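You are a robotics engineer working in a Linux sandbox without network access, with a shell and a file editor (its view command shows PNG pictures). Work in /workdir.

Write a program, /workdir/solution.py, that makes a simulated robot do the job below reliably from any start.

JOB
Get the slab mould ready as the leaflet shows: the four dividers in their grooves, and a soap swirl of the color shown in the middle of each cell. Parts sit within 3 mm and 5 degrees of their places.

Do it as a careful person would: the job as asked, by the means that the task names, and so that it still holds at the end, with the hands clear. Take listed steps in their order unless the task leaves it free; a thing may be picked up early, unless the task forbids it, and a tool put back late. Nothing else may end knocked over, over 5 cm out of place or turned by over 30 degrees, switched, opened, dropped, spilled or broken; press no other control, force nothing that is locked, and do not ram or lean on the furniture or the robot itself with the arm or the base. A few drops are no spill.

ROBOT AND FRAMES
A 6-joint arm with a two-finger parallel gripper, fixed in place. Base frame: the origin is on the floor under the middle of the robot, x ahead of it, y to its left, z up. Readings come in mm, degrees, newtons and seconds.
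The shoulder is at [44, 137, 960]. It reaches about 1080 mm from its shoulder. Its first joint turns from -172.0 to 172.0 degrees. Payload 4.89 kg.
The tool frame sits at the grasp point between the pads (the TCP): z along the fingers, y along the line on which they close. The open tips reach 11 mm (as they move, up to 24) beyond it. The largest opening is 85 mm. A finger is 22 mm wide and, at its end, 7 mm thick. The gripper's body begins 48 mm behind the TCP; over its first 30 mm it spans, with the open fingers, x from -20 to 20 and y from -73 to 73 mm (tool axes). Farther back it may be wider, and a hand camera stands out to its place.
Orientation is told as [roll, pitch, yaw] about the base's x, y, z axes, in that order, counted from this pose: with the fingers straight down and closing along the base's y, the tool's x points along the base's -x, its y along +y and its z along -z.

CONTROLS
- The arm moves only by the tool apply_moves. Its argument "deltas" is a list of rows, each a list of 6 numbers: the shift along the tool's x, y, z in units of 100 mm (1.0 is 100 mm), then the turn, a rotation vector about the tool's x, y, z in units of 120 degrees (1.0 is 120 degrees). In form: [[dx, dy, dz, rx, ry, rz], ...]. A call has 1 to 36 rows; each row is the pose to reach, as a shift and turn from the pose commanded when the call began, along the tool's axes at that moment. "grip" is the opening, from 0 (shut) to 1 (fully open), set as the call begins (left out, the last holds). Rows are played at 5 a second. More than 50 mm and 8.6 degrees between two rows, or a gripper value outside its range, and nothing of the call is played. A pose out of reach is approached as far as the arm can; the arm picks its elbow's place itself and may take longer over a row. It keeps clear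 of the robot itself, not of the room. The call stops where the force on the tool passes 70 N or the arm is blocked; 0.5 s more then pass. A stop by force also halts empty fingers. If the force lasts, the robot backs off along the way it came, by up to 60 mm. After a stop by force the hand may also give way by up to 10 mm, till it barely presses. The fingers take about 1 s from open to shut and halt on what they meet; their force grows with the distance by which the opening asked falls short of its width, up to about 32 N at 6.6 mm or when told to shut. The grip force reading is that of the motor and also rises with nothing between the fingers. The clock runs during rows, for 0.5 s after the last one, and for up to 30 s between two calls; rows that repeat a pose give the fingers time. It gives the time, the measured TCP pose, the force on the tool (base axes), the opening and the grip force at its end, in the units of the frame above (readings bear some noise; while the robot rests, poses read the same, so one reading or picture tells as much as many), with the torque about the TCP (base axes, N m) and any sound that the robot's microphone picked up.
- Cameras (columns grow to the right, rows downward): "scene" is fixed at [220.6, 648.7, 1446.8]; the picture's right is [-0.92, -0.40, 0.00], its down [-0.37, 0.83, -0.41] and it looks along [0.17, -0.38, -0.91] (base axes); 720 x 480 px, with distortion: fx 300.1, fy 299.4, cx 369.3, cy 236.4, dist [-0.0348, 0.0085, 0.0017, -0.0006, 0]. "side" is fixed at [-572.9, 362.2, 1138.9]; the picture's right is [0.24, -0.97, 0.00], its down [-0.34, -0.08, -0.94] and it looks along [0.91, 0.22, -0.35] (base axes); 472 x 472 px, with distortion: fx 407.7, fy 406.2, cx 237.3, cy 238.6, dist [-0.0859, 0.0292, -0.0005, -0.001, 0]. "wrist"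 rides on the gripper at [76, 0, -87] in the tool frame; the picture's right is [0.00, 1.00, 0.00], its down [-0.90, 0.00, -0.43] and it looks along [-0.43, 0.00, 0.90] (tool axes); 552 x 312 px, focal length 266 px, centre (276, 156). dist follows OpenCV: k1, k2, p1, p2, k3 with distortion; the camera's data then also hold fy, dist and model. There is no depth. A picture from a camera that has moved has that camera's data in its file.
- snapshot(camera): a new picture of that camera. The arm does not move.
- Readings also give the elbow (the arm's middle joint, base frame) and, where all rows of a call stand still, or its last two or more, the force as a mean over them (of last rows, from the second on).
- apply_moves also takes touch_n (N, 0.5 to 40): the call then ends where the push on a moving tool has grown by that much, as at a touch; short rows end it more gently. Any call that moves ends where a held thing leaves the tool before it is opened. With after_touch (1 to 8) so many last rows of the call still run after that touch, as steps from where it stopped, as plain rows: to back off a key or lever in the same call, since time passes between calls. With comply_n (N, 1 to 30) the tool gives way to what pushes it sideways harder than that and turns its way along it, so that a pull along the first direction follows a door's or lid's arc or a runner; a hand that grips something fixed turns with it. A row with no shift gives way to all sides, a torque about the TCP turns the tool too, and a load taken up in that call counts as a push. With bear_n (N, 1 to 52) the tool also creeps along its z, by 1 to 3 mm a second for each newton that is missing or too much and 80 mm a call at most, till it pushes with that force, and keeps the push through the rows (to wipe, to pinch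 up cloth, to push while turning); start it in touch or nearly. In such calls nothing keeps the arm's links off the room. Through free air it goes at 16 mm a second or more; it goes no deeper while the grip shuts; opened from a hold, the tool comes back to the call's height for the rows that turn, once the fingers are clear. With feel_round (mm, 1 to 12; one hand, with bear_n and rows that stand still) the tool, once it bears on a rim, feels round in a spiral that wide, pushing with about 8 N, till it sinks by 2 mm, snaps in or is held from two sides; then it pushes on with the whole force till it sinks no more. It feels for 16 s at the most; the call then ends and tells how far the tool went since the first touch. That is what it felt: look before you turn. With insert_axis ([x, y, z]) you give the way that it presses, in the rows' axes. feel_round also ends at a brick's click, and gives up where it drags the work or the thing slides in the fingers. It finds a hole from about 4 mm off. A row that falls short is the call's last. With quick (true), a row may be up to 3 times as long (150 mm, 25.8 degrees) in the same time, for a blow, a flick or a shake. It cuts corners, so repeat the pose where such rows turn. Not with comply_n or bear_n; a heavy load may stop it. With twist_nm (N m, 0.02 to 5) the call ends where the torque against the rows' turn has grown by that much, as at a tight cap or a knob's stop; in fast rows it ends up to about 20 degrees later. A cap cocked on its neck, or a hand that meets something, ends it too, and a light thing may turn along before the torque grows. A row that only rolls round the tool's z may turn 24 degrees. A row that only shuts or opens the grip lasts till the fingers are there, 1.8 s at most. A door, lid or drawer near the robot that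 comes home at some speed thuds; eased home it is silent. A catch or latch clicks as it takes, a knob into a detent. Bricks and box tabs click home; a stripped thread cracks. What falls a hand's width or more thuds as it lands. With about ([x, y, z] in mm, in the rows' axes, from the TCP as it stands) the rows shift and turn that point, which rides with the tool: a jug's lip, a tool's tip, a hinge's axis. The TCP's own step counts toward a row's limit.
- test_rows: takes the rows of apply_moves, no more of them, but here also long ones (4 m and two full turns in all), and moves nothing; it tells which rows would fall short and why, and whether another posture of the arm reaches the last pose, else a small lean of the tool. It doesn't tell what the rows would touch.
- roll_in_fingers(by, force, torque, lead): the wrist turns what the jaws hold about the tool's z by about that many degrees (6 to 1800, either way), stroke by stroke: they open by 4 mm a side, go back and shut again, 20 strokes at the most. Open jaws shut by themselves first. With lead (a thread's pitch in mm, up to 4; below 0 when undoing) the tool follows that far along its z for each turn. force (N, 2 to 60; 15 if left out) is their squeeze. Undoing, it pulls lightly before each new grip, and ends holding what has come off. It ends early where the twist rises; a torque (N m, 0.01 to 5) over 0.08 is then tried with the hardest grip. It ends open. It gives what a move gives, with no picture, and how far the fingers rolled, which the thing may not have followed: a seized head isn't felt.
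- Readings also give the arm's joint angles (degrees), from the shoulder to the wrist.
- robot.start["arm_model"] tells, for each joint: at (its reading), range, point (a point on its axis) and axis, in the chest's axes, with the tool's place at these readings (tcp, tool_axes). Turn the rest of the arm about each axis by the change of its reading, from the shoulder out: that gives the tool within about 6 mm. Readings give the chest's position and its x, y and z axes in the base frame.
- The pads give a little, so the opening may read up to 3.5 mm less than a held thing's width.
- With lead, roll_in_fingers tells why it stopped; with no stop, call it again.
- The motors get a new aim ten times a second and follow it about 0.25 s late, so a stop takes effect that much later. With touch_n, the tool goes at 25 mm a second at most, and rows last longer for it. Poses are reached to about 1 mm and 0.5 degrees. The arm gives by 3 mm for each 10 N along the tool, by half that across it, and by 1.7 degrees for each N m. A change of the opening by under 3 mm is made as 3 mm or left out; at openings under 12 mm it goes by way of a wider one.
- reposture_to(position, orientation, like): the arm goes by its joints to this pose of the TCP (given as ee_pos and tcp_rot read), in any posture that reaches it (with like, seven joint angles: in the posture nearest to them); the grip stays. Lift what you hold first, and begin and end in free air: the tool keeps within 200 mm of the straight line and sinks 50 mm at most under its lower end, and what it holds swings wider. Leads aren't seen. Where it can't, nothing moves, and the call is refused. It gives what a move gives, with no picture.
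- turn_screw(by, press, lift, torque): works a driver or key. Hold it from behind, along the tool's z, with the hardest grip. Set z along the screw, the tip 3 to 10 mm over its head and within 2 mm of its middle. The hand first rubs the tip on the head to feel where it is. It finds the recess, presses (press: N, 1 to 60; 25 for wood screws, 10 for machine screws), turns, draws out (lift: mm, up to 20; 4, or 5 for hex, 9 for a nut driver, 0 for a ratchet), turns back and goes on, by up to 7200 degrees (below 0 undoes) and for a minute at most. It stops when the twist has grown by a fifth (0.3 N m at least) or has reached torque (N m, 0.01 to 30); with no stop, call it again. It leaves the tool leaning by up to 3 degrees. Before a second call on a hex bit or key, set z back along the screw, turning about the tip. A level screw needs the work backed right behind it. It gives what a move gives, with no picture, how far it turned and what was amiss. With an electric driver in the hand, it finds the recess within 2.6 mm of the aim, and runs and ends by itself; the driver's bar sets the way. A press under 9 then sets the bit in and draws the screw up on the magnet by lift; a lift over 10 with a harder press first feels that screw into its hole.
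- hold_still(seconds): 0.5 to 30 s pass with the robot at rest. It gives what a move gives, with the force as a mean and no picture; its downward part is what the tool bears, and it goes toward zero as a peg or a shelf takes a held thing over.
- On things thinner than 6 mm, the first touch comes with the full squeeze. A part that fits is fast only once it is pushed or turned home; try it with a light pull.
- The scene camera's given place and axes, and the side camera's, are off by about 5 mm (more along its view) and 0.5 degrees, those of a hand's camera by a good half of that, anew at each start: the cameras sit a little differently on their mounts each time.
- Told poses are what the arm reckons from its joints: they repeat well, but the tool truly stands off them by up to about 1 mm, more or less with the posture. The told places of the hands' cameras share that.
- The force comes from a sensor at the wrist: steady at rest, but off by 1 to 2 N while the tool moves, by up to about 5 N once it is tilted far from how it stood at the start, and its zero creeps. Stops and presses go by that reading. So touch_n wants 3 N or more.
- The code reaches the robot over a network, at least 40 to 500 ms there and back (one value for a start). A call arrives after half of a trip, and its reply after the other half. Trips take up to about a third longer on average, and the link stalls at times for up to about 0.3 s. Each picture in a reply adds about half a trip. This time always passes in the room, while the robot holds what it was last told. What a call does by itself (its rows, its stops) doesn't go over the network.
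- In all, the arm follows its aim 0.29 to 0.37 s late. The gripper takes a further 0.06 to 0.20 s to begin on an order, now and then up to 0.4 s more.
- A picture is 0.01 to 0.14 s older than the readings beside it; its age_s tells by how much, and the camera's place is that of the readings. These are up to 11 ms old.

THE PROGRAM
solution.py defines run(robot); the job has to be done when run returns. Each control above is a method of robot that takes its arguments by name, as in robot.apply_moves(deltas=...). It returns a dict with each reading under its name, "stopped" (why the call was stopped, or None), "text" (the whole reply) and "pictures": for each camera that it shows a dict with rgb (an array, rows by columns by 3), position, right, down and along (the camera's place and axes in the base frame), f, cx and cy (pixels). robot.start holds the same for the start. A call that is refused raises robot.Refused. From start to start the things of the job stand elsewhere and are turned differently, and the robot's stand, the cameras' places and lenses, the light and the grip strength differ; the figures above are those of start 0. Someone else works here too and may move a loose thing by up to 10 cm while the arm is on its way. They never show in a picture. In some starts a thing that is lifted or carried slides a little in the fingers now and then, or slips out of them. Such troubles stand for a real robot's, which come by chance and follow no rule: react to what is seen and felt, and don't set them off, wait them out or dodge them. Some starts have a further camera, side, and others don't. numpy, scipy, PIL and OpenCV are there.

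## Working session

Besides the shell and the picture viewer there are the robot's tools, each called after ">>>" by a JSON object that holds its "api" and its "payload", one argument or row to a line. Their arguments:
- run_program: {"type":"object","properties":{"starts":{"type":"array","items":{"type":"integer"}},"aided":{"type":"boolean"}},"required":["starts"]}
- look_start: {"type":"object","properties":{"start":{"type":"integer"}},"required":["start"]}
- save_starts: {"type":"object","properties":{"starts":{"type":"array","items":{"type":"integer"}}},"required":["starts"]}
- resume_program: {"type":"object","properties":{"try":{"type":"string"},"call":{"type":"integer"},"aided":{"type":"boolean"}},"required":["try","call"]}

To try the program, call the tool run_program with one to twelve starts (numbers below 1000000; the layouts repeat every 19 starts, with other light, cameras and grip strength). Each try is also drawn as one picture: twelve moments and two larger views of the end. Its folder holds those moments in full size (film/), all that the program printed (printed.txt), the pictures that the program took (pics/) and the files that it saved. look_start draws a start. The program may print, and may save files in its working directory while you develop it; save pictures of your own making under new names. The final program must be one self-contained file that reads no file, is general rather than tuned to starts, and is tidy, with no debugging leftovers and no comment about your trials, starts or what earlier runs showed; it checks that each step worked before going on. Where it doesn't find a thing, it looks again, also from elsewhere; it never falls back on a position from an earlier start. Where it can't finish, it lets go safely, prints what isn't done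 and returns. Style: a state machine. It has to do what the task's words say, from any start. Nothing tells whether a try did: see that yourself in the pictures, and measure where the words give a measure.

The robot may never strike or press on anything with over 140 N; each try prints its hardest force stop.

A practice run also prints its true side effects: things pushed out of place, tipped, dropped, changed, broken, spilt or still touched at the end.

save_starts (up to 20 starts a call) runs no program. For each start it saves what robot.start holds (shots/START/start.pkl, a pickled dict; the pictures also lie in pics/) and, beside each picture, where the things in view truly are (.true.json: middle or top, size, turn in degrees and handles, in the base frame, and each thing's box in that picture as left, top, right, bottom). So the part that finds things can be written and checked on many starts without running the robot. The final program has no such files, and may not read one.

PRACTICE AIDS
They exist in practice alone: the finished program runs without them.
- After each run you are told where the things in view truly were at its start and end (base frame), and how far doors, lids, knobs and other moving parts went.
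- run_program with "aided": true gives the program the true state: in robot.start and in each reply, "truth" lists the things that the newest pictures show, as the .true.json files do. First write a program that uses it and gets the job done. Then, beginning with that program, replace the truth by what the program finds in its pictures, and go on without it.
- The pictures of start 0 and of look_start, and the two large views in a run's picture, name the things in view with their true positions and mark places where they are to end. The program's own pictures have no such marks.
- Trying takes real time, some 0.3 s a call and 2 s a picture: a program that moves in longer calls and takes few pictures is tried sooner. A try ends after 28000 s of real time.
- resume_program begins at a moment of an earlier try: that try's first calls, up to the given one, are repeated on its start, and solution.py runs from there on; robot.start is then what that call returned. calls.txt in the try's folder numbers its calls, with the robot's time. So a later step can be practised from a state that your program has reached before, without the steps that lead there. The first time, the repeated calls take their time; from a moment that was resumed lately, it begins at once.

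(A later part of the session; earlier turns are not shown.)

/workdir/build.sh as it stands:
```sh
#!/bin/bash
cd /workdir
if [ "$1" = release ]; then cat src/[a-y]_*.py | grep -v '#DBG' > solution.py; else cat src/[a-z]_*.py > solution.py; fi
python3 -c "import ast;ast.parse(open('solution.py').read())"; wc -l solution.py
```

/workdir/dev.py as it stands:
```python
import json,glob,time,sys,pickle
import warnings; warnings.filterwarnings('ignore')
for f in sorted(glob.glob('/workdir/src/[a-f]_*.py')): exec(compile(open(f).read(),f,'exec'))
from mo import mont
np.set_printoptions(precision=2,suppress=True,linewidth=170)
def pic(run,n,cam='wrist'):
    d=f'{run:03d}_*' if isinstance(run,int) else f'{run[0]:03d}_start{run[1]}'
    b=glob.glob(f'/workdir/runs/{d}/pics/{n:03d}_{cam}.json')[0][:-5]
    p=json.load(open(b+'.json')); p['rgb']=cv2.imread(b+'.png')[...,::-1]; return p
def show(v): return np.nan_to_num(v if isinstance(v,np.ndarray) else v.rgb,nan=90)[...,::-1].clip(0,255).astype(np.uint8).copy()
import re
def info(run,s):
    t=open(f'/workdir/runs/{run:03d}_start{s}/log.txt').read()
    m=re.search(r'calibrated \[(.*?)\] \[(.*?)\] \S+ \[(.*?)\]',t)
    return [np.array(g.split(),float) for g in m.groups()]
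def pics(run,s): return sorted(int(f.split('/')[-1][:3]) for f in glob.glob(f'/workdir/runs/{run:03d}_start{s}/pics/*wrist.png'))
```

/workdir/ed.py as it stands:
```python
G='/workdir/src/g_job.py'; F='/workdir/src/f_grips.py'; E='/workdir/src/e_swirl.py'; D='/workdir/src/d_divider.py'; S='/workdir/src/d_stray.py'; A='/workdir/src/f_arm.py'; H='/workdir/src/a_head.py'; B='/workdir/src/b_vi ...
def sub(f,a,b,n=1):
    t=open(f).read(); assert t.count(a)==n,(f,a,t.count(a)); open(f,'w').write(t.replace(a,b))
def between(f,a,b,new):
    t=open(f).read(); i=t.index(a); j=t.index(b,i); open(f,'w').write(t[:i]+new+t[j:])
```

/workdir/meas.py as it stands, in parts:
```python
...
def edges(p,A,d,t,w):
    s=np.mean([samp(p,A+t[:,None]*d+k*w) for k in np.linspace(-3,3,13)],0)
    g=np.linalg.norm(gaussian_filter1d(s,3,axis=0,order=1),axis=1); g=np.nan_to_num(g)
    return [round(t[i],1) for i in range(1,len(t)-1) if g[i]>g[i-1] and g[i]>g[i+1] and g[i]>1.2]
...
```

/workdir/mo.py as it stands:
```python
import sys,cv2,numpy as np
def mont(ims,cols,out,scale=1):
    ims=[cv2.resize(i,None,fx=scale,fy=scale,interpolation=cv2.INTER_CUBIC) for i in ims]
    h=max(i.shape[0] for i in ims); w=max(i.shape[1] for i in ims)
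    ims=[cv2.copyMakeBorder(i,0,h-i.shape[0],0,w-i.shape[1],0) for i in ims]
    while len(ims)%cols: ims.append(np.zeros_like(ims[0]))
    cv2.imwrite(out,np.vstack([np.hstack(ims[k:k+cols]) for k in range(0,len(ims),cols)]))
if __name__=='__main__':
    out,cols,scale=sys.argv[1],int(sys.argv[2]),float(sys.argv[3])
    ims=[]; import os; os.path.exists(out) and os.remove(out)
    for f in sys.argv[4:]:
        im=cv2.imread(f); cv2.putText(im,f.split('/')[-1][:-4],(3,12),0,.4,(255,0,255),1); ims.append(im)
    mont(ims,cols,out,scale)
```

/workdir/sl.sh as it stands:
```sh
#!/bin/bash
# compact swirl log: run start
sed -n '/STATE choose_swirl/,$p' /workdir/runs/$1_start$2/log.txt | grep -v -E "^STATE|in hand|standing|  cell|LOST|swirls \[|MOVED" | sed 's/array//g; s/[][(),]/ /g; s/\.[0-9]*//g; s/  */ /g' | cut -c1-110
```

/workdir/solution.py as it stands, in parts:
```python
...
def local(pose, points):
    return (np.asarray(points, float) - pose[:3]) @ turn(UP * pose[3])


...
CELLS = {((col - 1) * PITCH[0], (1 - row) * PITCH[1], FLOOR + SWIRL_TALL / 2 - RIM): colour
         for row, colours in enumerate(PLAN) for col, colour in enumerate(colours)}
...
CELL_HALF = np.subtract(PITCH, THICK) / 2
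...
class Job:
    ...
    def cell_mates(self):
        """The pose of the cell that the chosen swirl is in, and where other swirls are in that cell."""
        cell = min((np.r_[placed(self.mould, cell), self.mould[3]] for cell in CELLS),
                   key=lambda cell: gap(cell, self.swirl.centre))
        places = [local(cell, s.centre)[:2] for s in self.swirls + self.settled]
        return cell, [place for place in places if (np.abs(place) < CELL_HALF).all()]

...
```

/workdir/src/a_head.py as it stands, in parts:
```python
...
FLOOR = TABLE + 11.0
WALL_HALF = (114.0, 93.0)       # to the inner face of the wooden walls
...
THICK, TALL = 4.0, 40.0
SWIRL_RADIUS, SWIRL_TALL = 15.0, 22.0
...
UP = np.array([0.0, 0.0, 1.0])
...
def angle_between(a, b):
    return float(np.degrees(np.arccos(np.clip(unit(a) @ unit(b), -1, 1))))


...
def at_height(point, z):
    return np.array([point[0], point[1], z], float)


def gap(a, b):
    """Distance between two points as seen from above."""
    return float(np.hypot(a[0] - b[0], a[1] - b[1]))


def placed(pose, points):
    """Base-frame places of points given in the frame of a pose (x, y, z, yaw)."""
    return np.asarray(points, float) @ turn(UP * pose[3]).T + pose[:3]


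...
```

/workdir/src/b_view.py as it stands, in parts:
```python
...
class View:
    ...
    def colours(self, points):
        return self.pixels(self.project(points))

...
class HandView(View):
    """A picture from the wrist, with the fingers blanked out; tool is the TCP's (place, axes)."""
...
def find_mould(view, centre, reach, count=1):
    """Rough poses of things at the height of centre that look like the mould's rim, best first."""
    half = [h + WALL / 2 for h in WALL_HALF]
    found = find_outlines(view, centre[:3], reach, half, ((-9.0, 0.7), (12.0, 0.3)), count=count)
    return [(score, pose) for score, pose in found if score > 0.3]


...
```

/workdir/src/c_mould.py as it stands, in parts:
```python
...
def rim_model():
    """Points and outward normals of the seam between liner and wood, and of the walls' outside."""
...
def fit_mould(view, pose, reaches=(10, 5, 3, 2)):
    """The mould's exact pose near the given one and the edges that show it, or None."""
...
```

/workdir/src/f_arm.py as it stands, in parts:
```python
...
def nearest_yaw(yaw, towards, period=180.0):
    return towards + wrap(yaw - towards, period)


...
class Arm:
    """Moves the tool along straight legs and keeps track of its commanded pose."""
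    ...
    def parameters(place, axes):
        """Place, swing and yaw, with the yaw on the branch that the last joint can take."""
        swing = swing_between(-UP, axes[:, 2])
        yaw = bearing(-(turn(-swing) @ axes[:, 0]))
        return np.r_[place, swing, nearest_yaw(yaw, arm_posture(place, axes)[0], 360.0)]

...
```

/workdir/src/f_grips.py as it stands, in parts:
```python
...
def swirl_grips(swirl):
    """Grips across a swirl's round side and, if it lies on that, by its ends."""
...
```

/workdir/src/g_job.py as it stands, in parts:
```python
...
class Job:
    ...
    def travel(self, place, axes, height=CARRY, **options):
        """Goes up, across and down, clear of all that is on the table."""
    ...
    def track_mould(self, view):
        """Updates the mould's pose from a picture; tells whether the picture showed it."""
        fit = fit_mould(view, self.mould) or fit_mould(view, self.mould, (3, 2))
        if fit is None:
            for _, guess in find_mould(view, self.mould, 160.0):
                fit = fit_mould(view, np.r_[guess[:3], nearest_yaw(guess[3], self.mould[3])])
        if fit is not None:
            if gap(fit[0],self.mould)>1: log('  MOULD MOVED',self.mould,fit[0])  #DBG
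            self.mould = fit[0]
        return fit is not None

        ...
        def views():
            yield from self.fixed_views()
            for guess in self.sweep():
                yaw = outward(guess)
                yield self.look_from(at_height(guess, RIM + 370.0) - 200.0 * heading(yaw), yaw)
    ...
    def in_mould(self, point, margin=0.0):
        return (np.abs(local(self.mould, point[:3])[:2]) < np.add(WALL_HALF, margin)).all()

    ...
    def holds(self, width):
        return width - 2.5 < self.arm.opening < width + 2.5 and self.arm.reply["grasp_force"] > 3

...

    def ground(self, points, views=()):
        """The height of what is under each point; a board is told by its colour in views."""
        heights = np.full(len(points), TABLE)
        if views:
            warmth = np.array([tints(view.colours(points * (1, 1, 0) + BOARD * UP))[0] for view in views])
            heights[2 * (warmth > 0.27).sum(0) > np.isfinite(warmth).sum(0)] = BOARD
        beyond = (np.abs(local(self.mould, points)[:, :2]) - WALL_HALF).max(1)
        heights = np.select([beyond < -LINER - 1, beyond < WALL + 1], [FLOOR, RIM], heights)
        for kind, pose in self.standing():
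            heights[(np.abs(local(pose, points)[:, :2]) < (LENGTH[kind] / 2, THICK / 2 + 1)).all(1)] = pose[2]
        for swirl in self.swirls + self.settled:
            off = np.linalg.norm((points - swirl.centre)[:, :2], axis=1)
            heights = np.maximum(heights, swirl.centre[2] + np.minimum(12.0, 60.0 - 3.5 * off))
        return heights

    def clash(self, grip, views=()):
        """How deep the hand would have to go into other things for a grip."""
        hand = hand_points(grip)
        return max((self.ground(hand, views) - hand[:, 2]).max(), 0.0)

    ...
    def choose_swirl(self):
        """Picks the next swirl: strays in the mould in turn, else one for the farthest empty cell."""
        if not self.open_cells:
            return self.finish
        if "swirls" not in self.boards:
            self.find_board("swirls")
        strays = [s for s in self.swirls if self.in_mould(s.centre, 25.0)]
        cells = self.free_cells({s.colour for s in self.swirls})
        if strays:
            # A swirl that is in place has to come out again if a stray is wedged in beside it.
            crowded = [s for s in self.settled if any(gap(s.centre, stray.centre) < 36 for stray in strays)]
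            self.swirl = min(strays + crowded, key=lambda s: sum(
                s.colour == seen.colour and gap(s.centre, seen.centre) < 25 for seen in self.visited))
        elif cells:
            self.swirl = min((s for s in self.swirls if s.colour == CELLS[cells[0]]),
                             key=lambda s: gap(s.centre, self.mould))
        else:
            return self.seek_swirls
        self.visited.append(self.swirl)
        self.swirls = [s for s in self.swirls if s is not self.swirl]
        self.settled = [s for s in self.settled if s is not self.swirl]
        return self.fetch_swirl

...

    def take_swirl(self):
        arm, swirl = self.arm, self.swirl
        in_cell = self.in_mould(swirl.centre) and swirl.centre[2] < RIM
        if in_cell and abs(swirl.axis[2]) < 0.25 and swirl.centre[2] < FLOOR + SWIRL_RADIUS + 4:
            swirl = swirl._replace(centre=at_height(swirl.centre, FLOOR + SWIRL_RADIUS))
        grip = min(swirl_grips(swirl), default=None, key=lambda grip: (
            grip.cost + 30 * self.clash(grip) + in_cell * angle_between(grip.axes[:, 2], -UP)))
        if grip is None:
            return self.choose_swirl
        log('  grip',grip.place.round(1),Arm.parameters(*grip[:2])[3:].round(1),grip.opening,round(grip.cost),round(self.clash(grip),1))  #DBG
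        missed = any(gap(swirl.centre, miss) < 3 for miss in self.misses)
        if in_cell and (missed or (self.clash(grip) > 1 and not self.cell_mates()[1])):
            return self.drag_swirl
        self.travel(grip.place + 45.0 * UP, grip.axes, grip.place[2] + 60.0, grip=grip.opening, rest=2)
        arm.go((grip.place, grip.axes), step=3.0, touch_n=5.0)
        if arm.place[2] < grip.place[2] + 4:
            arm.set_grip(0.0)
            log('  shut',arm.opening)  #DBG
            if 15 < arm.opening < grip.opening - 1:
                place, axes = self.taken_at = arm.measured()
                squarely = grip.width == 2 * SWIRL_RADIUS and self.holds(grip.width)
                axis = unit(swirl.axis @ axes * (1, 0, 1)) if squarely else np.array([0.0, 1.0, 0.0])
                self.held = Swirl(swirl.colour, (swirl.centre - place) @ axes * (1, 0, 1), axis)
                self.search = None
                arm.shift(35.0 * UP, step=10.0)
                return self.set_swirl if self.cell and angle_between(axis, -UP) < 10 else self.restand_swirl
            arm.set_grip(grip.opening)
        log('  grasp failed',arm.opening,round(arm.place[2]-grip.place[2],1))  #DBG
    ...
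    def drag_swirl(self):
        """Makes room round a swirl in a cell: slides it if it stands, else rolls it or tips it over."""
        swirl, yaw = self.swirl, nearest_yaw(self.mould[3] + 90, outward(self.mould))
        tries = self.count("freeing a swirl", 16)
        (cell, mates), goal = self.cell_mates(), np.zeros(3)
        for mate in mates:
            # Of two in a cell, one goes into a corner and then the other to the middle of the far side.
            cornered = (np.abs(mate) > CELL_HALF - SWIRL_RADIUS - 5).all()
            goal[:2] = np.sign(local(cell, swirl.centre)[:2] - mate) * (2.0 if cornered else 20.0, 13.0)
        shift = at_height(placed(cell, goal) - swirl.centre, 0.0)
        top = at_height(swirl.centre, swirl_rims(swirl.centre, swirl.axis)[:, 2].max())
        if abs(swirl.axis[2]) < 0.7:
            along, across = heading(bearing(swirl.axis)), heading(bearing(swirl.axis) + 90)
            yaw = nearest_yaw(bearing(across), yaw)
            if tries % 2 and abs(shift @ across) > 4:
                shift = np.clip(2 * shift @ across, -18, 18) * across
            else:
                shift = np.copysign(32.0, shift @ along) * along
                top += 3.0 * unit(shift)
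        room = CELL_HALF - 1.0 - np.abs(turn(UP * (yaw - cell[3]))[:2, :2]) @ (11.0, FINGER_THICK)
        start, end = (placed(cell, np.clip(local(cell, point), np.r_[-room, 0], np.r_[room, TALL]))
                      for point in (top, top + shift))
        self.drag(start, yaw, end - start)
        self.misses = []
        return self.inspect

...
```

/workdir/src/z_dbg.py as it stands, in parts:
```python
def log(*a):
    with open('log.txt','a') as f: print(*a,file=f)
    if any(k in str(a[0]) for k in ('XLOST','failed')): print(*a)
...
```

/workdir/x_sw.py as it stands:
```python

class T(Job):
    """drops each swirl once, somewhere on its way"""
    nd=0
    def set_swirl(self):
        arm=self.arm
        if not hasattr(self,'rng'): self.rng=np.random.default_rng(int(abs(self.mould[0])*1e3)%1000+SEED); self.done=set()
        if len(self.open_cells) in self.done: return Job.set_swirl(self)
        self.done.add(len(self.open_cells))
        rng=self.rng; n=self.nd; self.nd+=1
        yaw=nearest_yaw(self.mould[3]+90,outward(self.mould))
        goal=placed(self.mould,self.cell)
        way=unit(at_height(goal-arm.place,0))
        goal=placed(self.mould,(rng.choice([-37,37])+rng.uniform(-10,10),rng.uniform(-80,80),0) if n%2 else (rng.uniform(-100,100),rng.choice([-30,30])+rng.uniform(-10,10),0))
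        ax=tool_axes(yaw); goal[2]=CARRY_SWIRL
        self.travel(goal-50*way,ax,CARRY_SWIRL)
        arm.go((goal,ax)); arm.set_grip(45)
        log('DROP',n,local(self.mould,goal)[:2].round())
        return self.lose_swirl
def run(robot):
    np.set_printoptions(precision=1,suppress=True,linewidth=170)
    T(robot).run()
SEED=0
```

```bash
cd /workdir && ./sl.sh 018 4 | sed -n 40,62p; grep -n "STATE" runs/018_start4/log.txt | sed -n 75,90p; ./sl.sh 018 9 | cut -c1-62 | paste - - | head -110
```

```text
 swirl 'red' 290 661 767 80 'r' 290 660 766 90 
 grip 291 657 784 0 0 0 -82 41 93 15
 drag 291 656 783 16 2 0 -2
 swirl 'red' 293 661 767 81 'r' 293 660 766 90 
 grip 291 673 783 -35 -5 0 -81 41 57 0
 grasp failed 41 27
 swirl 'red' 292 660 767 98 'r' 292 660 766 90 
 grip 295 648 784 35 6 0 100 41 71 0
 grasp failed 40 17
 swirl 'red' 292 660 768 80 'r' 292 660 766 90 
 grip 290 672 784 -35 -6 0 -80 41 56 0
 grasp failed 40 25
 swirl 'red' 292 660 767 97 'r' 292 659 766 90 
 grip 294 648 784 35 6 0 99 41 70 0
 grasp failed 40 16
 swirl 'red' 292 660 767 80 'r' 292 659 766 90 
 grip 290 672 784 -35 -6 0 -78 41 56 0
 grasp failed 40 26
 swirl 'red' 292 660 767 96 'r' 292 659 766 90 
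 grip 295 648 784 35 6 0 100 41 69 0
 grasp failed 41 17
 swirl 'red' 292 660 767 82 'r' 292 659 766 90 
 grip 290 672 784 -35 -6 0 -79 41 58 0
150:STATE take_swirl 601.5
153:STATE fetch_swirl 614.5
156:STATE take_swirl 635.1
159:STATE fetch_swirl 650.6
161:STATE take_swirl 673.4
164:STATE fetch_swirl 686.6
166:STATE take_swirl 707.2
169:STATE fetch_swirl 714.5
171:STATE take_swirl 737.3
174:STATE fetch_swirl 748.1
176:STATE take_swirl 768.7
179:STATE fetch_swirl 776.1
182:STATE take_swirl 798.8
185:STATE fetch_swirl 809.6
187:STATE take_swirl 830.2
190:STATE fetch_swirl 845.7
 swirl 'red' 591 454 757 0 'r' 590 454 757 0 	 grip 591 454 775 0 0 0 24 41 1 0
 shut 29	DROP 0 73 34 
 swirl 'red' 376 628 765 96 'r' 376 629 766 90 	 grip 376 632 784 0 0 0 -86 37 117 0
 shut 29	 restand 587 428 760 2 60 0 -2 
 lowered 0 -0 1 29	 swirl 'red' 596 428 756 0 'r' 595 428 757 0 
 grip 596 428 774 0 0 0 24 41 1 0	 shut 30
 lowered 0 -0 -0 30	 swirl 'yellow' 571 518 756 0 'y' 570 518 757 0 
 grip 571 518 774 0 0 0 37 41 1 0	 shut 29
DROP 1 42 -66 	 swirl 'yellow' 357 516 768 88 'y' 358 518 766 90 
 grip 359 516 784 0 0 0 2 41 94 15	 drag 361 516 783 -0 17 0 -2
 swirl 'yellow' 357 526 768 95 'y' 357 527 766 90 	 grip 359 526 784 0 0 0 183 34 117 25
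 drag 361 526 784 31 1 0 -3	 swirl 'yellow' 384 529 761 179 'y' 383 529 762 180 
 grip 384 529 779 0 0 0 92 34 195 0	 shut 29
 restand 587 428 760 2 60 0 -2 	 lowered -0 -0 3 29
 swirl 'yellow' 597 428 761 91 'y' 596 428 761 90 	 grip 585 428 778 -1 -36 0 -2 41 64 0
 shut 29	 restand 587 428 760 2 55 0 -2 
 lowered -0 -0 -3 29	 swirl 'yellow' 588 429 756 0 'y' 587 429 757 0 
 grip 588 429 774 0 0 0 25 41 0 0	 shut 30
 lowered 0 0 -0 30	 swirl 'green' 550 598 756 0 'g' 549 598 757 0 
 grip 550 598 774 0 0 0 43 41 0 0	 shut 29
DROP 2 68 23 	 swirl 'green' 372 600 766 90 'g' 372 601 766 90 
 grip 372 600 784 0 0 0 94 41 92 24	 drag 372 599 781 8 0 0 -1
 swirl 'green' 377 600 766 91 'g' 376 601 766 90 	 grip 377 600 784 0 0 0 93 37 100 0
 shut 29	 restand 587 428 760 32 50 0 -32 
 lowered 0 0 2 29	 swirl 'green' 595 425 756 0 'g' 594 425 757 0 
 grip 595 425 774 0 0 0 25 41 1 0	 shut 29
 lowered 0 0 0 29	 swirl 'yellow' 641 538 756 0 'y' 640 538 757 0 
 grip 641 538 774 0 0 0 31 41 0 0	 shut 30
DROP 3 -46 -60 	 swirl 'yellow' 255 518 786 68 'g' 234 518 762 0 'y' 255 518 7
 grip 255 518 804 0 0 0 3 41 70 4	 shut 30
 restand 587 428 760 2 60 0 -2 	 lowered -0 0 -1 30
 swirl 'yellow' 589 429 756 0 'y' 588 429 757 0 	 grip 589 429 774 0 0 0 24 41 1 0
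 shut 29	 lowered 0 -0 -0 29
 swirl 'green' 620 617 756 0 'g' 619 617 757 0 	 grip 620 617 774 0 0 0 38 41 0 0
 shut 30	DROP 4 55 28 
 swirl 'green' 357 601 767 86 'g' 358 602 766 90 	 grip 357 601 784 0 0 0 -82 41 90 29
 drag 357 598 782 17 0 0 -2	 swirl 'green' 367 601 765 89 'g' 367 603 766 90 
 grip 367 601 784 0 0 0 93 41 91 29	 drag 367 598 780 1 -26 0 -0
 swirl 'green' 368 576 762 177 'g' 368 577 762 180 	 grip 370 580 780 0 0 0 60 34 201 29
 drag 368 576 773 9 9 0 -0	 swirl 'green' 376 585 761 179 'g' 376 585 762 180 
 grip 376 585 779 0 0 0 85 34 195 0	 shut 30
 restand 587 428 760 2 60 0 -2 	 lowered 0 0 3 30
 swirl 'green' 598 432 759 90 'g' 597 432 761 90 	 grip 586 434 776 -5 -35 0 -8 41 63 0
 shut 29	 restand 587 428 760 2 54 0 -2 
 lowered 0 0 -3 29	 swirl 'green' 590 429 756 0 'g' 589 429 757 0 
 grip 590 429 774 0 0 0 29 41 0 0	 shut 30
 lowered -0 0 0 30	 swirl 'red' 658 465 756 0 'r' 657 465 757 0 
 grip 658 465 774 0 0 0 24 41 1 0	 shut 29
DROP 5 45 -6 	 swirl 'red' 357 577 767 95 'r' 358 578 766 90 
 grip 357 577 784 0 0 0 181 41 99 29	 drag 358 577 783 -0 15 0 -2
 swirl 'red' 357 588 767 95 'r' 358 589 766 90 	 grip 357 588 784 0 0 0 184 41 100 29
 drag 360 588 783 31 2 0 -3	 swirl 'red' 384 589 761 179 'r' 383 589 762 180 
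 grip 381 580 779 26 -9 0 70 37 167 13	 drag 384 589 772 -5 -3 0 0
 swirl 'red' 379 586 761 178 'r' 378 586 762 180 	 grip 379 586 779 0 0 0 99 37 189 0
 shut 30	 restand 587 428 760 2 60 0 -2 
 lowered -0 -0 3 30	 swirl 'red' 598 425 759 95 'r' 596 425 761 90 
 grip 585 427 776 -6 -35 0 -10 41 68 0	 shut 29
 restand 587 428 760 2 59 0 -2 	 lowered -0 -0 -3 29
 swirl 'red' 589 429 757 0 'r' 588 429 757 0 	 grip 589 429 775 0 0 0 23 41 1 0
 shut 30	 lowered 0 0 -0 30
 swirl 'green' 701 634 756 0 'g' 700 633 757 0 	 grip 701 634 774 0 0 0 38 41 1 0
 shut 0	 grasp failed 41 0
 swirl failed to show 701 634 756 	 swirl 'green' 612 623 756 0 'g' 611 623 757 0 
 grip 612 623 774 0 0 0 34 41 1 0	 shut 30
DROP 6 22 40 	 swirl 'green' 326 621 801 0 
 grip 326 621 819 0 0 0 55 41 1 0	 shut 30
 lowered -0 -0 -0 30	 swirl 'red' 738 495 756 0 'r' 737 495 757 0 
 grip 738 495 774 0 0 0 33 41 0 0	 shut 30
DROP 7 -43 -51 	 swirl 'yellow' 232 578 761 2 'g' 234 518 762 0 'r' 255 532 78
 swirl 'red' 256 532 785 73 'g' 234 518 762 0 'r' 255 532 785 	 grip 256 532 803 0 0 0 4 41 75 10
 shut 33	 restand 587 428 760 0 0 0 27 
 lowered -1 0 53 33	 restand 572 486 760 0 0 0 32 
 lowered 0 0 48 33	 restand 604 464 760 0 0 0 29 
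 lowered 0 0 49 34	 restand 636 441 760 0 0 0 26 
 lowered -0 -0 50 35	 restand 556 544 760 0 0 0 37 
 lowered 0 0 47 34	 restand 588 522 760 0 0 0 34 
 lowered 0 0 46 34	 restand 620 499 760 0 0 0 31 
 lowered 0 0 46 34	 restand 652 477 760 0 0 0 28 
 lowered 0 0 46 35	 restand 541 602 760 0 0 0 41 
 travel stopped None 546 600 830 541 602 832 	 lowered 0 0 48 38
 restand 684 454 760 0 0 0 26 	 travel stopped None 683 459 829 684 454 832 
 lowered 0 0 50 35	 restand 573 580 760 0 0 0 38 
 lowered 0 0 49 33	 restand 605 557 760 0 0 0 35 
 lowered 0 0 49 34	
```

```bash
cd /workdir && sed -n 128,162p runs/018_start4/log.txt | cut -c1-170
```

```text
DROP 1 [-33. -68.]
STATE lose_swirl 507.3
  LOST swirl [289.7 668.5 832. ]
STATE inspect 508.9
STATE choose_swirl 513.7
STATE fetch_swirl 513.7
  swirl ('red', array([290.4, 661.2, 767.3]), 80.9) [('r', [290.0, 660.0, 766.0], 90)]
STATE take_swirl 528.1
  grip [291.  657.2 784. ] [  0.    0.    0.  -82.3] 41.0 93 15.5
STATE drag_swirl 528.1
  drag [291.2 656.1 783.8] [16.2  2.3  0. ] -2.7
STATE inspect 543.7
STATE choose_swirl 548.9
STATE fetch_swirl 548.9
  MOULD MOVED [361.4 645.5 777.1 -81.9] [557.4 652.6 776.9 -82.1]
  swirl ('red', array([293.2, 661.6, 767. ]), 81.5) [('r', [293.0, 660.0, 766.0], 90)]
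STATE take_swirl 563.3
  grip [291.3 673.8 783.9] [-35.6  -5.4   0.  -81.3] 41.0 57 0.0
  grasp failed 41.6 27.7
STATE fetch_swirl 578.5
  MOULD MOVED [557.4 652.6 776.9 -82.1] [554.4 661.9 778.2 -82.4]
  swirl ('red', array([292.9, 660.7, 767.7]), 98.5) [('r', [292.0, 660.0, 766.0], 90)]
STATE take_swirl 601.5
  grip [295.  648.7 784.6] [ 35.4   6.3   0.  100.1] 41.0 71 0.0
  grasp failed 40.7 17.3
STATE fetch_swirl 614.5
  MOULD MOVED [554.4 661.9 778.2 -82.4] [553.2 662.9 779.2 -82.5]
  swirl ('red', array([292.8, 660.8, 768. ]), 80.0) [('r', [292.0, 660.0, 766.0], 90)]
STATE take_swirl 635.1
  grip [290.8 672.9 784.8] [-35.5  -6.    0.  -80.3] 41.0 56 0.0
  grasp failed 40.7 25.7
STATE fetch_swirl 650.6
  swirl ('red', array([292.8, 660.7, 767.8]), 97.3) [('r', [292.0, 659.0, 766.0], 90)]
STATE take_swirl 673.4
  grip [294.9 648.6 784.7] [35.5  6.2  0.  99.9] 41.0 70 0.0
```

```bash
cd /workdir && cat src/c_mould.py; grep -E " 5(4[89]|5[0-9]|6[0-3])\.[0-9] s" runs/018_start4/calls.txt; ls runs/018_start4/pics | wc -l; grep -c snapshot runs/018_start4/calls.txt
```

```text
# ---------------------------------------------------------------- edges, and the mould

Edges = namedtuple("Edges", "points seen normals")
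MOUNT_SPREAD = np.array([10.0, 10.0, 30.0, 1.0, 1.0, 1.0])


def edge_profiles(view, points, tangents, outward, reach):
    """Colour profiles across model edges: the steps (px), profiles, picture places and normals."""
    uv = view.project(points)
    along = unit(view.project(points + tangents) - uv + 1e-9)
    normals = along[:, ::-1] * [-1, 1]
    normals *= np.sign(((view.project(points + outward) - uv) * normals).sum(1))[:, None]
    steps = np.arange(-reach - 3.0, reach + 3.01, 0.25)
    line = uv[:, None] + steps[:, None] * normals[:, None]
    profiles = np.mean([view.pixels(line + k * along[:, None]) for k in (-1, 0, 1)], 0)
    return steps, profiles, uv, normals


def slope(profiles):
    return 4 * gaussian_filter1d(profiles, 3, axis=1, order=1)


def peaks(steps, strength):
    """Sub-pixel place and height of each row's highest peak; the height is 0 if there is none."""
    inner = np.nan_to_num(strength[:, 11:-11])
    rows, top = np.arange(len(inner)), inner.argmax(1)
    k = top.clip(1, inner.shape[1] - 2)
    a, b, c = inner[rows, k - 1], inner[rows, k], inner[rows, k + 1]
    shift = np.clip(0.5 * (a - c) / np.minimum(a - 2 * b + c, -1e-9), -1, 1)
    clear = (top == k) & np.isfinite(strength[:, 11:-11]).all(1)
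    return steps[11 + k] + 0.25 * shift, b * clear


def misfit(view, pose, edges):
    """Distances in pixels from the seen edges to those of a model at pose."""
    return ((edges.seen - view.project(placed(pose, edges.points))) * edges.normals).sum(1)


def rim_model():
    """Points and outward normals of the seam between liner and wood, and of the walls' outside."""
    points, normals, outer = [], [], []
    for axis in (0, 1):
        for sign in (-1, 1):
            normal = sign * np.eye(3)[axis]
            for t in np.arange(8.0 - WALL_HALF[1 - axis], WALL_HALF[1 - axis] - 7.0, 4.0):
                if abs(abs(t) - PITCH[1 - axis] / 2) > 6:
                    for out in (0.0, WALL):
                        points.append(normal * (WALL_HALF[axis] + out) + t * np.eye(3)[1 - axis])
                        normals.append(normal)
                        outer.append(out > 0)
    return np.array(points), np.array(normals), np.array(outer)


def rim_edges(view, pose, reach):
    points, normals, outer = rim_model()
    outward = normals @ turn(UP * pose[3]).T
    steps, profiles, uv, across = edge_profiles(
        view, placed(pose, points), np.cross(UP, outward), outward, reach)
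    rise = slope(profiles)
    warming = slope(tints(profiles)[0])
    strength = np.where(outer[:, None], (rise[..., 2] - rise[..., 0]) * (warming < -0.02),
                        -rise[..., 2] * (warming > 0.02))
    offset, height = peaks(steps, strength)
    against_table = ((local(pose, view.origin) - points) * normals).sum(1) < -5
    good = (height > np.where(outer, 7.0, 14.0)) & (against_table | ~outer)
    return Edges(points[good], (uv + offset[:, None] * across)[good], across[good])


def fit_mould(view, pose, reaches=(10, 5, 3, 2)):
    """The mould's exact pose near the given one and the edges that show it, or None."""
    for reach in reaches:
        edges = rim_edges(view, pose, reach)
        if len(edges.points) < 40:
            return None
        pose = least_squares(lambda p: np.r_[misfit(view, p, edges), 0.3 * (p[2] - RIM)],
                             pose, loss="cauchy", f_scale=reach / 6).x
    near = np.abs(misfit(view, pose, edges)) < 0.7
    on_ends = np.abs(edges.points[:, 0]) >= WALL_HALF[0]
    if near.mean() < 0.7 or min((near & on_ends).sum(), (near & ~on_ends).sum()) < 12:
        return None
    return pose, Edges(*(field[near] for field in edges))


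def calibrate(sights):
    """The hand camera's mount error from (view, mould pose, edges) of one resting mould.

    Returns the mount, the mould's pose and the worst view's misfit in pixels."""
    def misfits(x):
        for view, _, _ in sights:
            view.remount(x[3:])
        pose = np.array([x[0], x[1], RIM, x[2]])
        return [misfit(view, pose, edges) for view, _, edges in sights]

    first = np.r_[sights[0][1][[0, 1, 3]], np.zeros(6)]
    x = least_squares(lambda x: np.concatenate(misfits(x) + [x[3:] / MOUNT_SPREAD]), first,
                      loss="soft_l1", f_scale=0.4).x
    return x[3:], np.array([x[0], x[1], RIM, x[2]]), max(np.median(np.abs(m)) for m in misfits(x))


def colour_balance(view):
    """Channel gains that make the table, the coolest of the greys in a picture, come out neutral."""
    colours = cv2.blur(view.rgb, (5, 5))[::3, ::3].reshape(-1, 3)
    warmth, redness = tints(colours)
    grey = (np.abs(warmth) < 0.4) & (np.abs(redness) < 0.15) & (np.abs(colours[:, 1] - 150) < 80)
    table = colours[grey & (np.abs(warmth - np.percentile(warmth[grey], 15)) < 0.02)].mean(0)
    return table.mean() / table
265 548.9 s apply_moves
266 548.9 s snapshot
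267 552.4 s apply_moves
268 552.4 s snapshot
269 556.0 s apply_moves
270 556.1 s snapshot
271 559.7 s apply_moves
272 559.7 s snapshot
273 563.3 s apply_moves
274 563.4 s snapshot
438
216
```

```bash
cd /workdir && cat > t_m.py <<'EOF'
from dev import *
import sys
def quality(view,pose,edges):
    points,normals,outer=rim_model()
    shown=np.isfinite(view.colours(placed(pose,points[~outer]))).all(1)
    seam=(np.abs(edges.points[:,:2])<=np.array(WALL_HALF)+0.1).all(1)
    return seam.sum(),shown.sum(),(~seam).sum()
run,s=int(sys.argv[1]),int(sys.argv[2])
mount,mould,bal=info(run,s)
out=[]
for n in pics(run,s)[int(sys.argv[3]):int(sys.argv[4])]:
    v=HandView(pic((run,s),n),mount,bal.astype(np.float32),0.0,4)
    f=fit_mould(v,mould)
    if f is None:
        g=[fit_mould(v,np.r_[q[:3],nearest_yaw(q[3],mould[3])]) for _,q in find_mould(v,mould,160.0)]
        out.append(f"{n}:-"+''.join(f"W{gap(x[0],mould):.0f}{quality(v,*x)}" for x in g if x))
    else:
        a,b,c=quality(v,*f); out.append(f"{n}:{a}/{b}+{c}"+(f"!{gap(f[0],mould):.0f}" if gap(f[0],mould)>2 else ''))
print(' '.join(out).replace('np.int64',''))
EOF
python3 t_m.py 18 4 5 125
```

```text
12:91/112+46 15:90/110+46 18:144/154+144 20:52/101+0!27 22:- 26:- 32:109/111+111 36:101/102+64 38:100/102+64 47:128/154+142 49:53/100+0!27 51:- 55:- 61:109/110+111 65:101/102+61 73:140/154+142 76:- 78:- 82:- 88:122/126+120 91:91/99+45 99:140/154+144 101:- 103:- 107:- 113:122/126+70 116:89/96+43 123:141/154+145 126:152/154+153 128:42/43+9 140:141/154+144 142:151/154+153 144:114/124+83 146:79/83+74 149:84/92+78 151:140/149+79 159:142/154+145 162:152/154+153 164:111/121+82 166:75/80+71 168:88/89+78 171:138/147+78 179:141/154+144 181:152/154+153 183:102/112+76 186:86/91+82 188:87/87+78 190:84/92+85 197:141/154+144 199:152/154+153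 201:100/110+73 204:74/83+76 206:83/84+83 208:85/91+84 235:- 237:- 239:- 241:63/65+12 244:- 258:43/44+10 266:99/116+48 270:30/39+9 274:141/154+144 276:152/154+153 279:- 289:141/154+144 291:152/154+153 294:- 296:116/125+60 298:80/85+77 300:90/90+88 307:141/154+144 309:151/154+153 311:-W196((22), (83), (32)) 313:117/126+60 315:80/84+78 317:92/92+90 324:67/86+18 326:98/102+99 328:86/93+89 330:117/141+63 332:116/135+77 338:67/87+17 340:117/135+77 342:117/141+62 344:85/93+90 346:98/102+99 353:67/88+18 355:97/102+99 357:86/93+89 359:117/141+62 361:117/135+76 367:67/87+18 369:98/102+99 371:86/93+89 373:116/141+63 375:118/135+78 381:67/87+17 383:118/135+77 385:116/141+63 387:85/92+88 389:99/102+99 394:67/87+18 396:98/102+97 399:86/93+89 401:117/141+61 403:117/135+77 408:68/89+19 410:118/135+77 412:116/141+63 414:85/94+89 416:97/102+99 422:67/86+18 424:118/135+78 426:115/141+63 428:85/92+89 430:98/102+98 437:67/87+17 439:119/135+76 441:116/141+63
```

```bash
cd /workdir && cat > t_m2.py <<'EOF'
from dev import *
import os
def quality(view,pose,edges):
    points,normals,outer=rim_model()
    shown=np.isfinite(view.colours(placed(pose,points[~outer]))).all(1)
    seam=(np.abs(edges.points[:,:2])<=np.array(WALL_HALF)+0.1).all(1)
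    return seam.sum(),shown.sum(),(~seam).sum()
seen=set()
for d in sorted(glob.glob('runs/*'))[::-1]:
    run,s=int(d[5:8]),int(d.split('start')[1])
    if s in seen or not os.path.exists(d+'/log.txt'): continue
    try: mount,mould,bal=info(run,s)
    except Exception: continue
    seen.add(s); out=[]
    for n in pics(run,s)[1:7]:
        v=HandView(pic((run,s),n),np.zeros(6),np.ones(3,np.float32),85.0,16)
        f=fit_mould(v,mould)
        if f is None: out.append('-')
        else:
            a,b,c=quality(v,*f); out.append(f"{a/b:.2f}({b})")
    print(run,s,*out)
EOF
python3 t_m2.py
```

```text
18 9 1.00(170) 0.98(151) 0.91(120) 0.99(151) 0.95(126) 0.92(125)
18 4 0.96(170) 0.99(149) 0.91(120) 0.99(148) 0.99(121) 0.88(120)
18 2 0.98(170) 0.99(151) 0.97(120) 0.95(151) 0.84(127) 0.85(124)
15 13 1.00(170) 1.00(148) 0.93(121) 1.00(147) 0.99(121) 0.98(121)
14 5 0.98(167) 0.99(149) 0.96(119) 0.99(148) 0.99(121) 0.97(122)
14 1 0.98(170) 1.00(147) 0.78(121) 0.99(149) 0.88(121) 0.94(121)
13 15 1.00(170) 0.99(151) 0.97(120) 0.99(151) 0.98(126) 0.98(127)
11 18 0.99(170) 0.99(152) 0.98(120) 0.99(152) 0.97(126) 0.98(125)
11 17 1.00(170) 0.99(147) 0.71(121) 0.99(149) 0.97(120) 0.89(122)
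11 16 0.98(170) 0.99(151) 0.99(119) 1.00(150) 0.97(126) 0.98(125)
11 14 0.99(170) 0.99(152) 0.94(120) 0.99(151) 0.83(127) 0.85(125)
11 12 1.00(170) 0.99(150) 0.98(119) 0.99(152) 0.98(124) 0.85(124)
11 11 0.99(169) 0.99(149) 0.90(120) 0.99(148) 0.89(120) 0.98(121)
11 10 0.99(170) 0.99(152) 0.98(120) 1.00(151) 0.98(125) 0.98(126)
```

```bash
cd /workdir && python3 - <<'EOF'
from ed import *
sub(C,'''def fit_mould(view, pose, reaches=(10, 5, 3, 2)):
    """The mould's exact pose near the given one and the edges that show it, or None."""
''','''def fit_mould(view, pose, reaches=(10, 5, 3, 2), least=0.62):
    """The mould's exact pose near the given one and the edges that show it, or None.

    Of the seam that should be in the picture, at least the given share has to be found."""
''')
sub(C,'''    if near.mean() < 0.7 or min((near & on_ends).sum(), (near & ~on_ends).sum()) < 12:
        return None
''','''    points, _, outer = rim_model()
    due = np.isfinite(view.colours(placed(pose, points[~outer]))).all(1).sum()
    found = (near & (np.abs(edges.points[:, :2]) <= WALL_HALF).all(1)).sum()
    if near.mean() < 0.7 or min((near & on_ends).sum(), (near & ~on_ends).sum()) < 12 or found < least * due:
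        return None
''')
sub(G,"fit_mould(view, self.mould, (3, 2))","fit_mould(view, self.mould, (3, 2), 0.0)")
sub(G,'''        elif cells:
            self.swirl''','''        elif cells and (self.search or len(self.swirls) >= len(self.open_cells)):
            self.swirl''')
sub(G,'''    def ground(self, points, views=()):
        """The height of what is under each point; a board is told by its colour in views."""''','''    def ground(self, points, views=(), swirls=True):
        """The height of what is under each point; a board is told by its colour in views."""''')
sub(G,"        for swirl in self.swirls + self.settled:\n            off =","        for swirl in self.swirls + self.settled if swirls else ():\n            off =")
sub(G,'''    def clash(self, grip, views=()):''','''    def clash(self, grip, views=(), swirls=True):''')
sub(G,"self.ground(hand, views)","self.ground(hand, views, swirls)")
between(G,"    def take_swirl(self):","        self.travel(grip.place + 45.0 * UP, grip.axes, grip.place[2]",'''    def take_swirl(self):
        arm, swirl = self.arm, self.swirl
        in_cell = self.in_mould(swirl.centre) and swirl.centre[2] < FLOOR + TALL + 3
        if in_cell and abs(swirl.axis[2]) < 0.25 and swirl.centre[2] < FLOOR + SWIRL_RADIUS + 4:
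            swirl = swirl._replace(centre=at_height(swirl.centre, FLOOR + SWIRL_RADIUS))
        grip = min(swirl_grips(swirl), default=None, key=lambda grip: (
            grip.cost + 30 * self.clash(grip, swirls=False) + 10 * self.clash(grip)
            + in_cell * angle_between(grip.axes[:, 2], -UP)))
        if grip is None:
            return self.choose_swirl
        log('  grip',grip.place.round(1),Arm.parameters(*grip[:2])[3:].round(1),grip.opening,round(grip.cost),round(self.clash(grip,swirls=False),1),round(self.clash(grip),1))  #DBG
        missed = any(gap(swirl.centre, miss) < 3 for miss in self.misses)
        if in_cell and (missed or self.clash(grip, swirls=False) > 1):
            return self.drag_swirl
''')
sub(G,'''            if 15 < arm.opening < grip.opening - 1:
''','''            if self.holds(SWIRL_TALL) or self.holds(2 * SWIRL_RADIUS):
''')
sub(G,"        for mate in mates:\n","        for mate in mates if swirl.centre[2] < FLOOR + 20 else ():\n")
sub(G,'''        if abs(swirl.axis[2]) < 0.7:
            along, across''','''        if abs(swirl.axis[2]) < 0.7 and swirl.centre[2] < FLOOR + 20:
            along, across''')
EOF
sed -n '/def cell_mates/,/def holding_pose/p' src/g_job.py
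```

```text
    def cell_mates(self):
        """The pose of the cell that the chosen swirl is in, and where other swirls are in that cell."""
        cell = min((np.r_[placed(self.mould, cell), self.mould[3]] for cell in CELLS),
                   key=lambda cell: gap(cell, self.swirl.centre))
        places = [local(cell, s.centre)[:2] for s in self.swirls + self.settled]
        return cell, [place for place in places if (np.abs(place) < CELL_HALF).all()]

    def take_swirl(self):
        arm, swirl = self.arm, self.swirl
        in_cell = self.in_mould(swirl.centre) and swirl.centre[2] < FLOOR + TALL + 3
        if in_cell and abs(swirl.axis[2]) < 0.25 and swirl.centre[2] < FLOOR + SWIRL_RADIUS + 4:
            swirl = swirl._replace(centre=at_height(swirl.centre, FLOOR + SWIRL_RADIUS))
        grip = min(swirl_grips(swirl), default=None, key=lambda grip: (
            grip.cost + 30 * self.clash(grip, swirls=False) + 10 * self.clash(grip)
            + in_cell * angle_between(grip.axes[:, 2], -UP)))
        if grip is None:
            return self.choose_swirl
        log('  grip',grip.place.round(1),Arm.parameters(*grip[:2])[3:].round(1),grip.opening,round(grip.cost),round(self.clash(grip,swirls=False),1),round(self.clash(grip),1))  #DBG
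        missed = any(gap(swirl.centre, miss) < 3 for miss in self.misses)
        if in_cell and (missed or self.clash(grip, swirls=False) > 1):
            return self.drag_swirl
        self.travel(grip.place + 45.0 * UP, grip.axes, grip.place[2] + 60.0, grip=grip.opening, rest=2)
        arm.go((grip.place, grip.axes), step=3.0, touch_n=5.0)
        if arm.place[2] < grip.place[2] + 4:
            arm.set_grip(0.0)
            log('  shut',arm.opening)  #DBG
            if self.holds(SWIRL_TALL) or self.holds(2 * SWIRL_RADIUS):
                place, axes = self.taken_at = arm.measured()
                squarely = grip.width == 2 * SWIRL_RADIUS and self.holds(grip.width)
                axis = unit(swirl.axis @ axes * (1, 0, 1)) if squarely else np.array([0.0, 1.0, 0.0])
                self.held = Swirl(swirl.colour, (swirl.centre - place) @ axes * (1, 0, 1), axis)
                self.search = None
                arm.shift(35.0 * UP, step=10.0)
                return self.set_swirl if self.cell and angle_between(axis, -UP) < 10 else self.restand_swirl
            arm.set_grip(grip.opening)
        log('  grasp failed',arm.opening,round(arm.place[2]-grip.place[2],1))  #DBG
        self.misses.append(swirl.centre)
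        arm.shift(45.0 * UP, step=15.0)
        return self.fetch_swirl

    def drag_swirl(self):
        """Makes room round a swirl in a cell: slides it if it stands, else rolls it or tips it over."""
        swirl, yaw = self.swirl, nearest_yaw(self.mould[3] + 90, outward(self.mould))
        tries = self.count("freeing a swirl", 16)
        (cell, mates), goal = self.cell_mates(), np.zeros(3)
        for mate in mates if swirl.centre[2] < FLOOR + 20 else ():
            # Of two in a cell, one goes into a corner and then the other to the middle of the far side.
            cornered = (np.abs(mate) > CELL_HALF - SWIRL_RADIUS - 5).all()
            goal[:2] = np.sign(local(cell, swirl.centre)[:2] - mate) * (2.0 if cornered else 20.0, 13.0)
        shift = at_height(placed(cell, goal) - swirl.centre, 0.0)
        top = at_height(swirl.centre, swirl_rims(swirl.centre, swirl.axis)[:, 2].max())
        if abs(swirl.axis[2]) < 0.7 and swirl.centre[2] < FLOOR + 20:
            along, across = heading(bearing(swirl.axis)), heading(bearing(swirl.axis) + 90)
            yaw = nearest_yaw(bearing(across), yaw)
            if tries % 2 and abs(shift @ across) > 4:
                shift = np.clip(2 * shift @ across, -18, 18) * across
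            else:
                shift = np.copysign(32.0, shift @ along) * along
                top += 3.0 * unit(shift)
        room = CELL_HALF - 1.0 - np.abs(turn(UP * (yaw - cell[3]))[:2, :2]) @ (11.0, FINGER_THICK)
        start, end = (placed(cell, np.clip(local(cell, point), np.r_[-room, 0], np.r_[room, TALL]))
                      for point in (top, top + shift))
        self.drag(start, yaw, end - start)
        self.misses = []
        return self.inspect

    def holding_pose(self, centre, yaw):
```

```bash
cd /workdir && python3 - <<'EOF'
from ed import *
between(G,"    def cell_mates(self):","    def take_swirl(self):","")
between(G,"        (cell, mates), goal = self.cell_mates()","        shift = at_height(placed(cell, goal)",'''        cell = min((np.r_[placed(self.mould, cell), self.mould[3]] for cell in CELLS),
                   key=lambda cell: gap(cell, swirl.centre))
        goal, on_floor = np.zeros(3), swirl.centre[2] < FLOOR + 20
        for mate in (local(cell, s.centre)[:2] for s in self.swirls + self.settled):
            if on_floor and (np.abs(mate) < CELL_HALF).all():
                # Of two in a cell, one goes into a corner and then the other to the middle of the far side.
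                cornered = (np.abs(mate) > CELL_HALF - SWIRL_RADIUS - 5).all()
                goal[:2] = np.sign(local(cell, swirl.centre)[:2] - mate) * (2.0 if cornered else 20.0, 13.0)
''')
sub(G,"        if abs(swirl.axis[2]) < 0.7 and swirl.centre[2] < FLOOR + 20:\n","        if on_floor and abs(swirl.axis[2]) < 0.7:\n")
EOF
./build.sh; cat x_sw.py >> solution.py
```

```text
1941 solution.py
```

>>> {"api": "run_program", "payload": {
  "starts": [9,4,2],
  "aided": true
}}

```text
start 9: the program ran to its end; ended at 3631 s after 1306 calls; force stops 0; side effects: none; picture: runs/019_start9/film.png
truly, at the start (base frame, mm): slab mould middle [304.0, 583.0, 758.0], turned 3.0 degrees; long divider middle [33.0, 520.0, 766.0], turned 98.0 degrees; short divider middle [-66.0, 506.0, 766.0], turned 98.0 degrees; long divider middle [82.0, 527.0, 766.0], turned 98.0 degrees; short divider middle [-17.0, 513.0, 766.0], turned 98.0 degrees; red soap swirl middle [590.0, 454.0, 757.0], turned -75.0 degrees; yellow soap swirl middle [570.0, 518.0, 757.0], turned -28.0 degrees; green soap swirl middle [549.0, 598.0, 757.0], turned 19.0 degrees; yellow soap swirl middle [640.0, 538.0, 757.0], turned 66.0 degrees; green soap swirl middle [619.0, 617.0, 757.0], turned 113.0 degrees; red soap swirl middle [657.0, 465.0, 757.0], turned 160.0 degrees; green soap swirl middle [700.0, 633.0, 757.0], turned 84.0 degrees; red soap swirl middle [737.0, 495.0, 757.0], turned -160.0 degrees; yellow soap swirl middle [705.0, 561.0, 757.0], turned -59.0 degrees; divider board middle [8.0, 517.0, 749.0], turned 8.0 degrees
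truly, at the end (base frame, mm): slab mould middle [304.0, 590.0, 758.0], turned 3.0 degrees; long divider middle [305.0, 560.0, 771.0], turned 3.0 degrees; short divider middle [267.0, 588.0, 771.0], turned -87.0 degrees; long divider middle [302.0, 620.0, 771.0], turned 3.0 degrees; short divider middle [340.0, 592.0, 771.0], turned 93.0 degrees; red soap swirl middle [227.0, 644.0, 762.0], turned 86.0 degrees; yellow soap swirl middle [231.0, 586.0, 762.0], turned 67.0 degrees; green soap swirl middle [233.0, 526.0, 762.0], turned -146.0 degrees; yellow soap swirl middle [301.0, 649.0, 762.0], turned 167.0 degrees; green soap swirl middle [303.0, 589.0, 762.0], turned 160.0 degrees; red soap swirl middle [316.0, 537.0, 762.0], turned 134.0 degrees; green soap swirl middle [374.0, 653.0, 762.0], turned -55.0 degrees; red soap swirl middle [287.0, 523.0, 762.0], turned -128.0 degrees; yellow soap swirl middle [705.0, 561.0, 757.0], turned -59.0 degrees; divider board middle [8.0, 517.0, 749.0], turned 8.0 degrees; swirl board middle [637.0, 540.0, 743.0], turned 15.0 degrees
Not finished, as freeing a swirl failed 16 times. Still to be put in: 0 dividers, and swirls ['red', 'red', 'yellow'].

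start 4: the program ran to its end; ended at 3791 s after 1666 calls; force stops 0; side effects: none; picture: runs/019_start4/film.png
truly, at the start (base frame, mm): slab mould middle [360.0, 646.0, 758.0], turned -82.0 degrees; long divider middle [48.0, 572.0, 766.0], turned 84.0 degrees; short divider middle [-52.0, 582.0, 766.0], turned 84.0 degrees; long divider middle [97.0, 567.0, 766.0], turned 84.0 degrees; short divider middle [-2.0, 577.0, 766.0], turned 84.0 degrees; red soap swirl middle [564.0, 546.0, 757.0], turned -82.0 degrees; yellow soap swirl middle [553.0, 612.0, 757.0], turned -35.0 degrees; green soap swirl middle [543.0, 694.0, 757.0], turned 12.0 degrees; yellow soap swirl middle [625.0, 622.0, 757.0], turned 59.0 degrees; green soap swirl middle [615.0, 703.0, 757.0], turned 106.0 degrees; red soap swirl middle [632.0, 548.0, 757.0], turned 153.0 degrees; green soap swirl middle [730.0, 704.0, 755.0], turned 116.0 degrees; red soap swirl middle [699.0, 558.0, 757.0], turned -113.0 degrees; yellow soap swirl middle [702.0, 614.0, 757.0], turned -14.0 degrees; divider board middle [23.0, 574.0, 749.0], turned -6.0 degrees
truly, at the end (base frame, mm): slab mould middle [360.0, 646.0, 758.0], turned -82.0 degrees; long divider middle [330.0, 641.0, 771.0], turned 98.0 degrees; short divider middle [355.0, 682.0, 771.0], turned 8.0 degrees; long divider middle [390.0, 649.0, 771.0], turned 98.0 degrees; short divider middle [366.0, 609.0, 771.0], turned 8.0 degrees; red soap swirl middle [301.0, 637.0, 762.0], turned 52.0 degrees; yellow soap swirl middle [312.0, 564.0, 762.0], turned 13.0 degrees; green soap swirl middle [360.0, 645.0, 762.0], turned 82.0 degrees; yellow soap swirl middle [349.0, 719.0, 762.0], turned -166.0 degrees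; green soap swirl middle [290.0, 710.0, 762.0], turned -24.0 degrees; red soap swirl middle [384.0, 620.0, 802.0], turned 133.0 degrees; green soap swirl middle [731.0, 704.0, 755.0], turned 116.0 degrees; red soap swirl middle [699.0, 558.0, 757.0], turned -113.0 degrees; yellow soap swirl middle [702.0, 614.0, 757.0], turned -14.0 degrees; slab mould leaflet middle [463.0, 995.0, 873.0], turned -5.0 degrees; swirl board middle [622.0, 625.0, 743.0], turned 8.0 degrees
Not finished, as picking up a divider failed 20 times. Still to be put in: 1 dividers, and swirls ['red', 'yellow', 'green', 'red'].

start 2: the program ran to its end; ended at 2556 s after 1106 calls; force stops 0; side effects: none; picture: runs/019_start2/film.png
truly, at the start (base frame, mm): slab mould middle [367.0, 693.0, 758.0], turned 0.0 degrees; long divider middle [85.0, 590.0, 766.0], turned 82.0 degrees; short divider middle [-14.0, 604.0, 766.0], turned 82.0 degrees; long divider middle [135.0, 583.0, 766.0], turned 82.0 degrees; short divider middle [36.0, 597.0, 766.0], turned 82.0 degrees; red soap swirl middle [562.0, 581.0, 757.0], turned 78.0 degrees; yellow soap swirl middle [571.0, 635.0, 757.0], turned -42.0 degrees; green soap swirl middle [570.0, 718.0, 757.0], turned 5.0 degrees; yellow soap swirl middle [643.0, 637.0, 757.0], turned 52.0 degrees; green soap swirl middle [642.0, 719.0, 757.0], turned 99.0 degrees; red soap swirl middle [642.0, 562.0, 757.0], turned 146.0 degrees; green soap swirl middle [728.0, 714.0, 757.0], turned -136.0 degrees; red soap swirl middle [710.0, 564.0, 757.0], turned -120.0 degrees; yellow soap swirl middle [733.0, 640.0, 757.0], turned -81.0 degrees; divider board middle [61.0, 593.0, 749.0], turned -8.0 degrees
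truly, at the end (base frame, mm): slab mould middle [367.0, 693.0, 758.0], turned 0.0 degrees; long divider middle [367.0, 663.0, 771.0], turned 0.0 degrees; short divider middle [330.0, 693.0, 771.0], turned 90.0 degrees; long divider middle [367.0, 723.0, 771.0], turned 0.0 degrees; short divider middle [404.0, 694.0, 771.0], turned 90.0 degrees; red soap swirl middle [292.0, 752.0, 762.0], turned -83.0 degrees; yellow soap swirl middle [291.0, 692.0, 762.0], turned -178.0 degrees; green soap swirl middle [293.0, 632.0, 762.0], turned 22.0 degrees; yellow soap swirl middle [346.0, 766.0, 762.0], turned -152.0 degrees; green soap swirl middle [366.0, 693.0, 762.0], turned 113.0 degrees; red soap swirl middle [367.0, 633.0, 762.0], turned -98.0 degrees; green soap swirl middle [385.0, 743.0, 769.0], turned -51.0 degrees; red soap swirl middle [710.0, 564.0, 757.0], turned -120.0 degrees; yellow soap swirl middle [733.0, 640.0, 757.0], turned -81.0 degrees; slab mould leaflet middle [399.0, 1058.0, 873.0], turned -11.0 degrees; swirl board middle [641.0, 640.0, 743.0], turned 1.0 degrees
  grasp failed 36.7 39.1
  grasp failed 41.3 -0.1
Not finished, as freeing a swirl failed 16 times. Still to be put in: 0 dividers, and swirls ['yellow', 'green', 'red', 'yellow'].
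```

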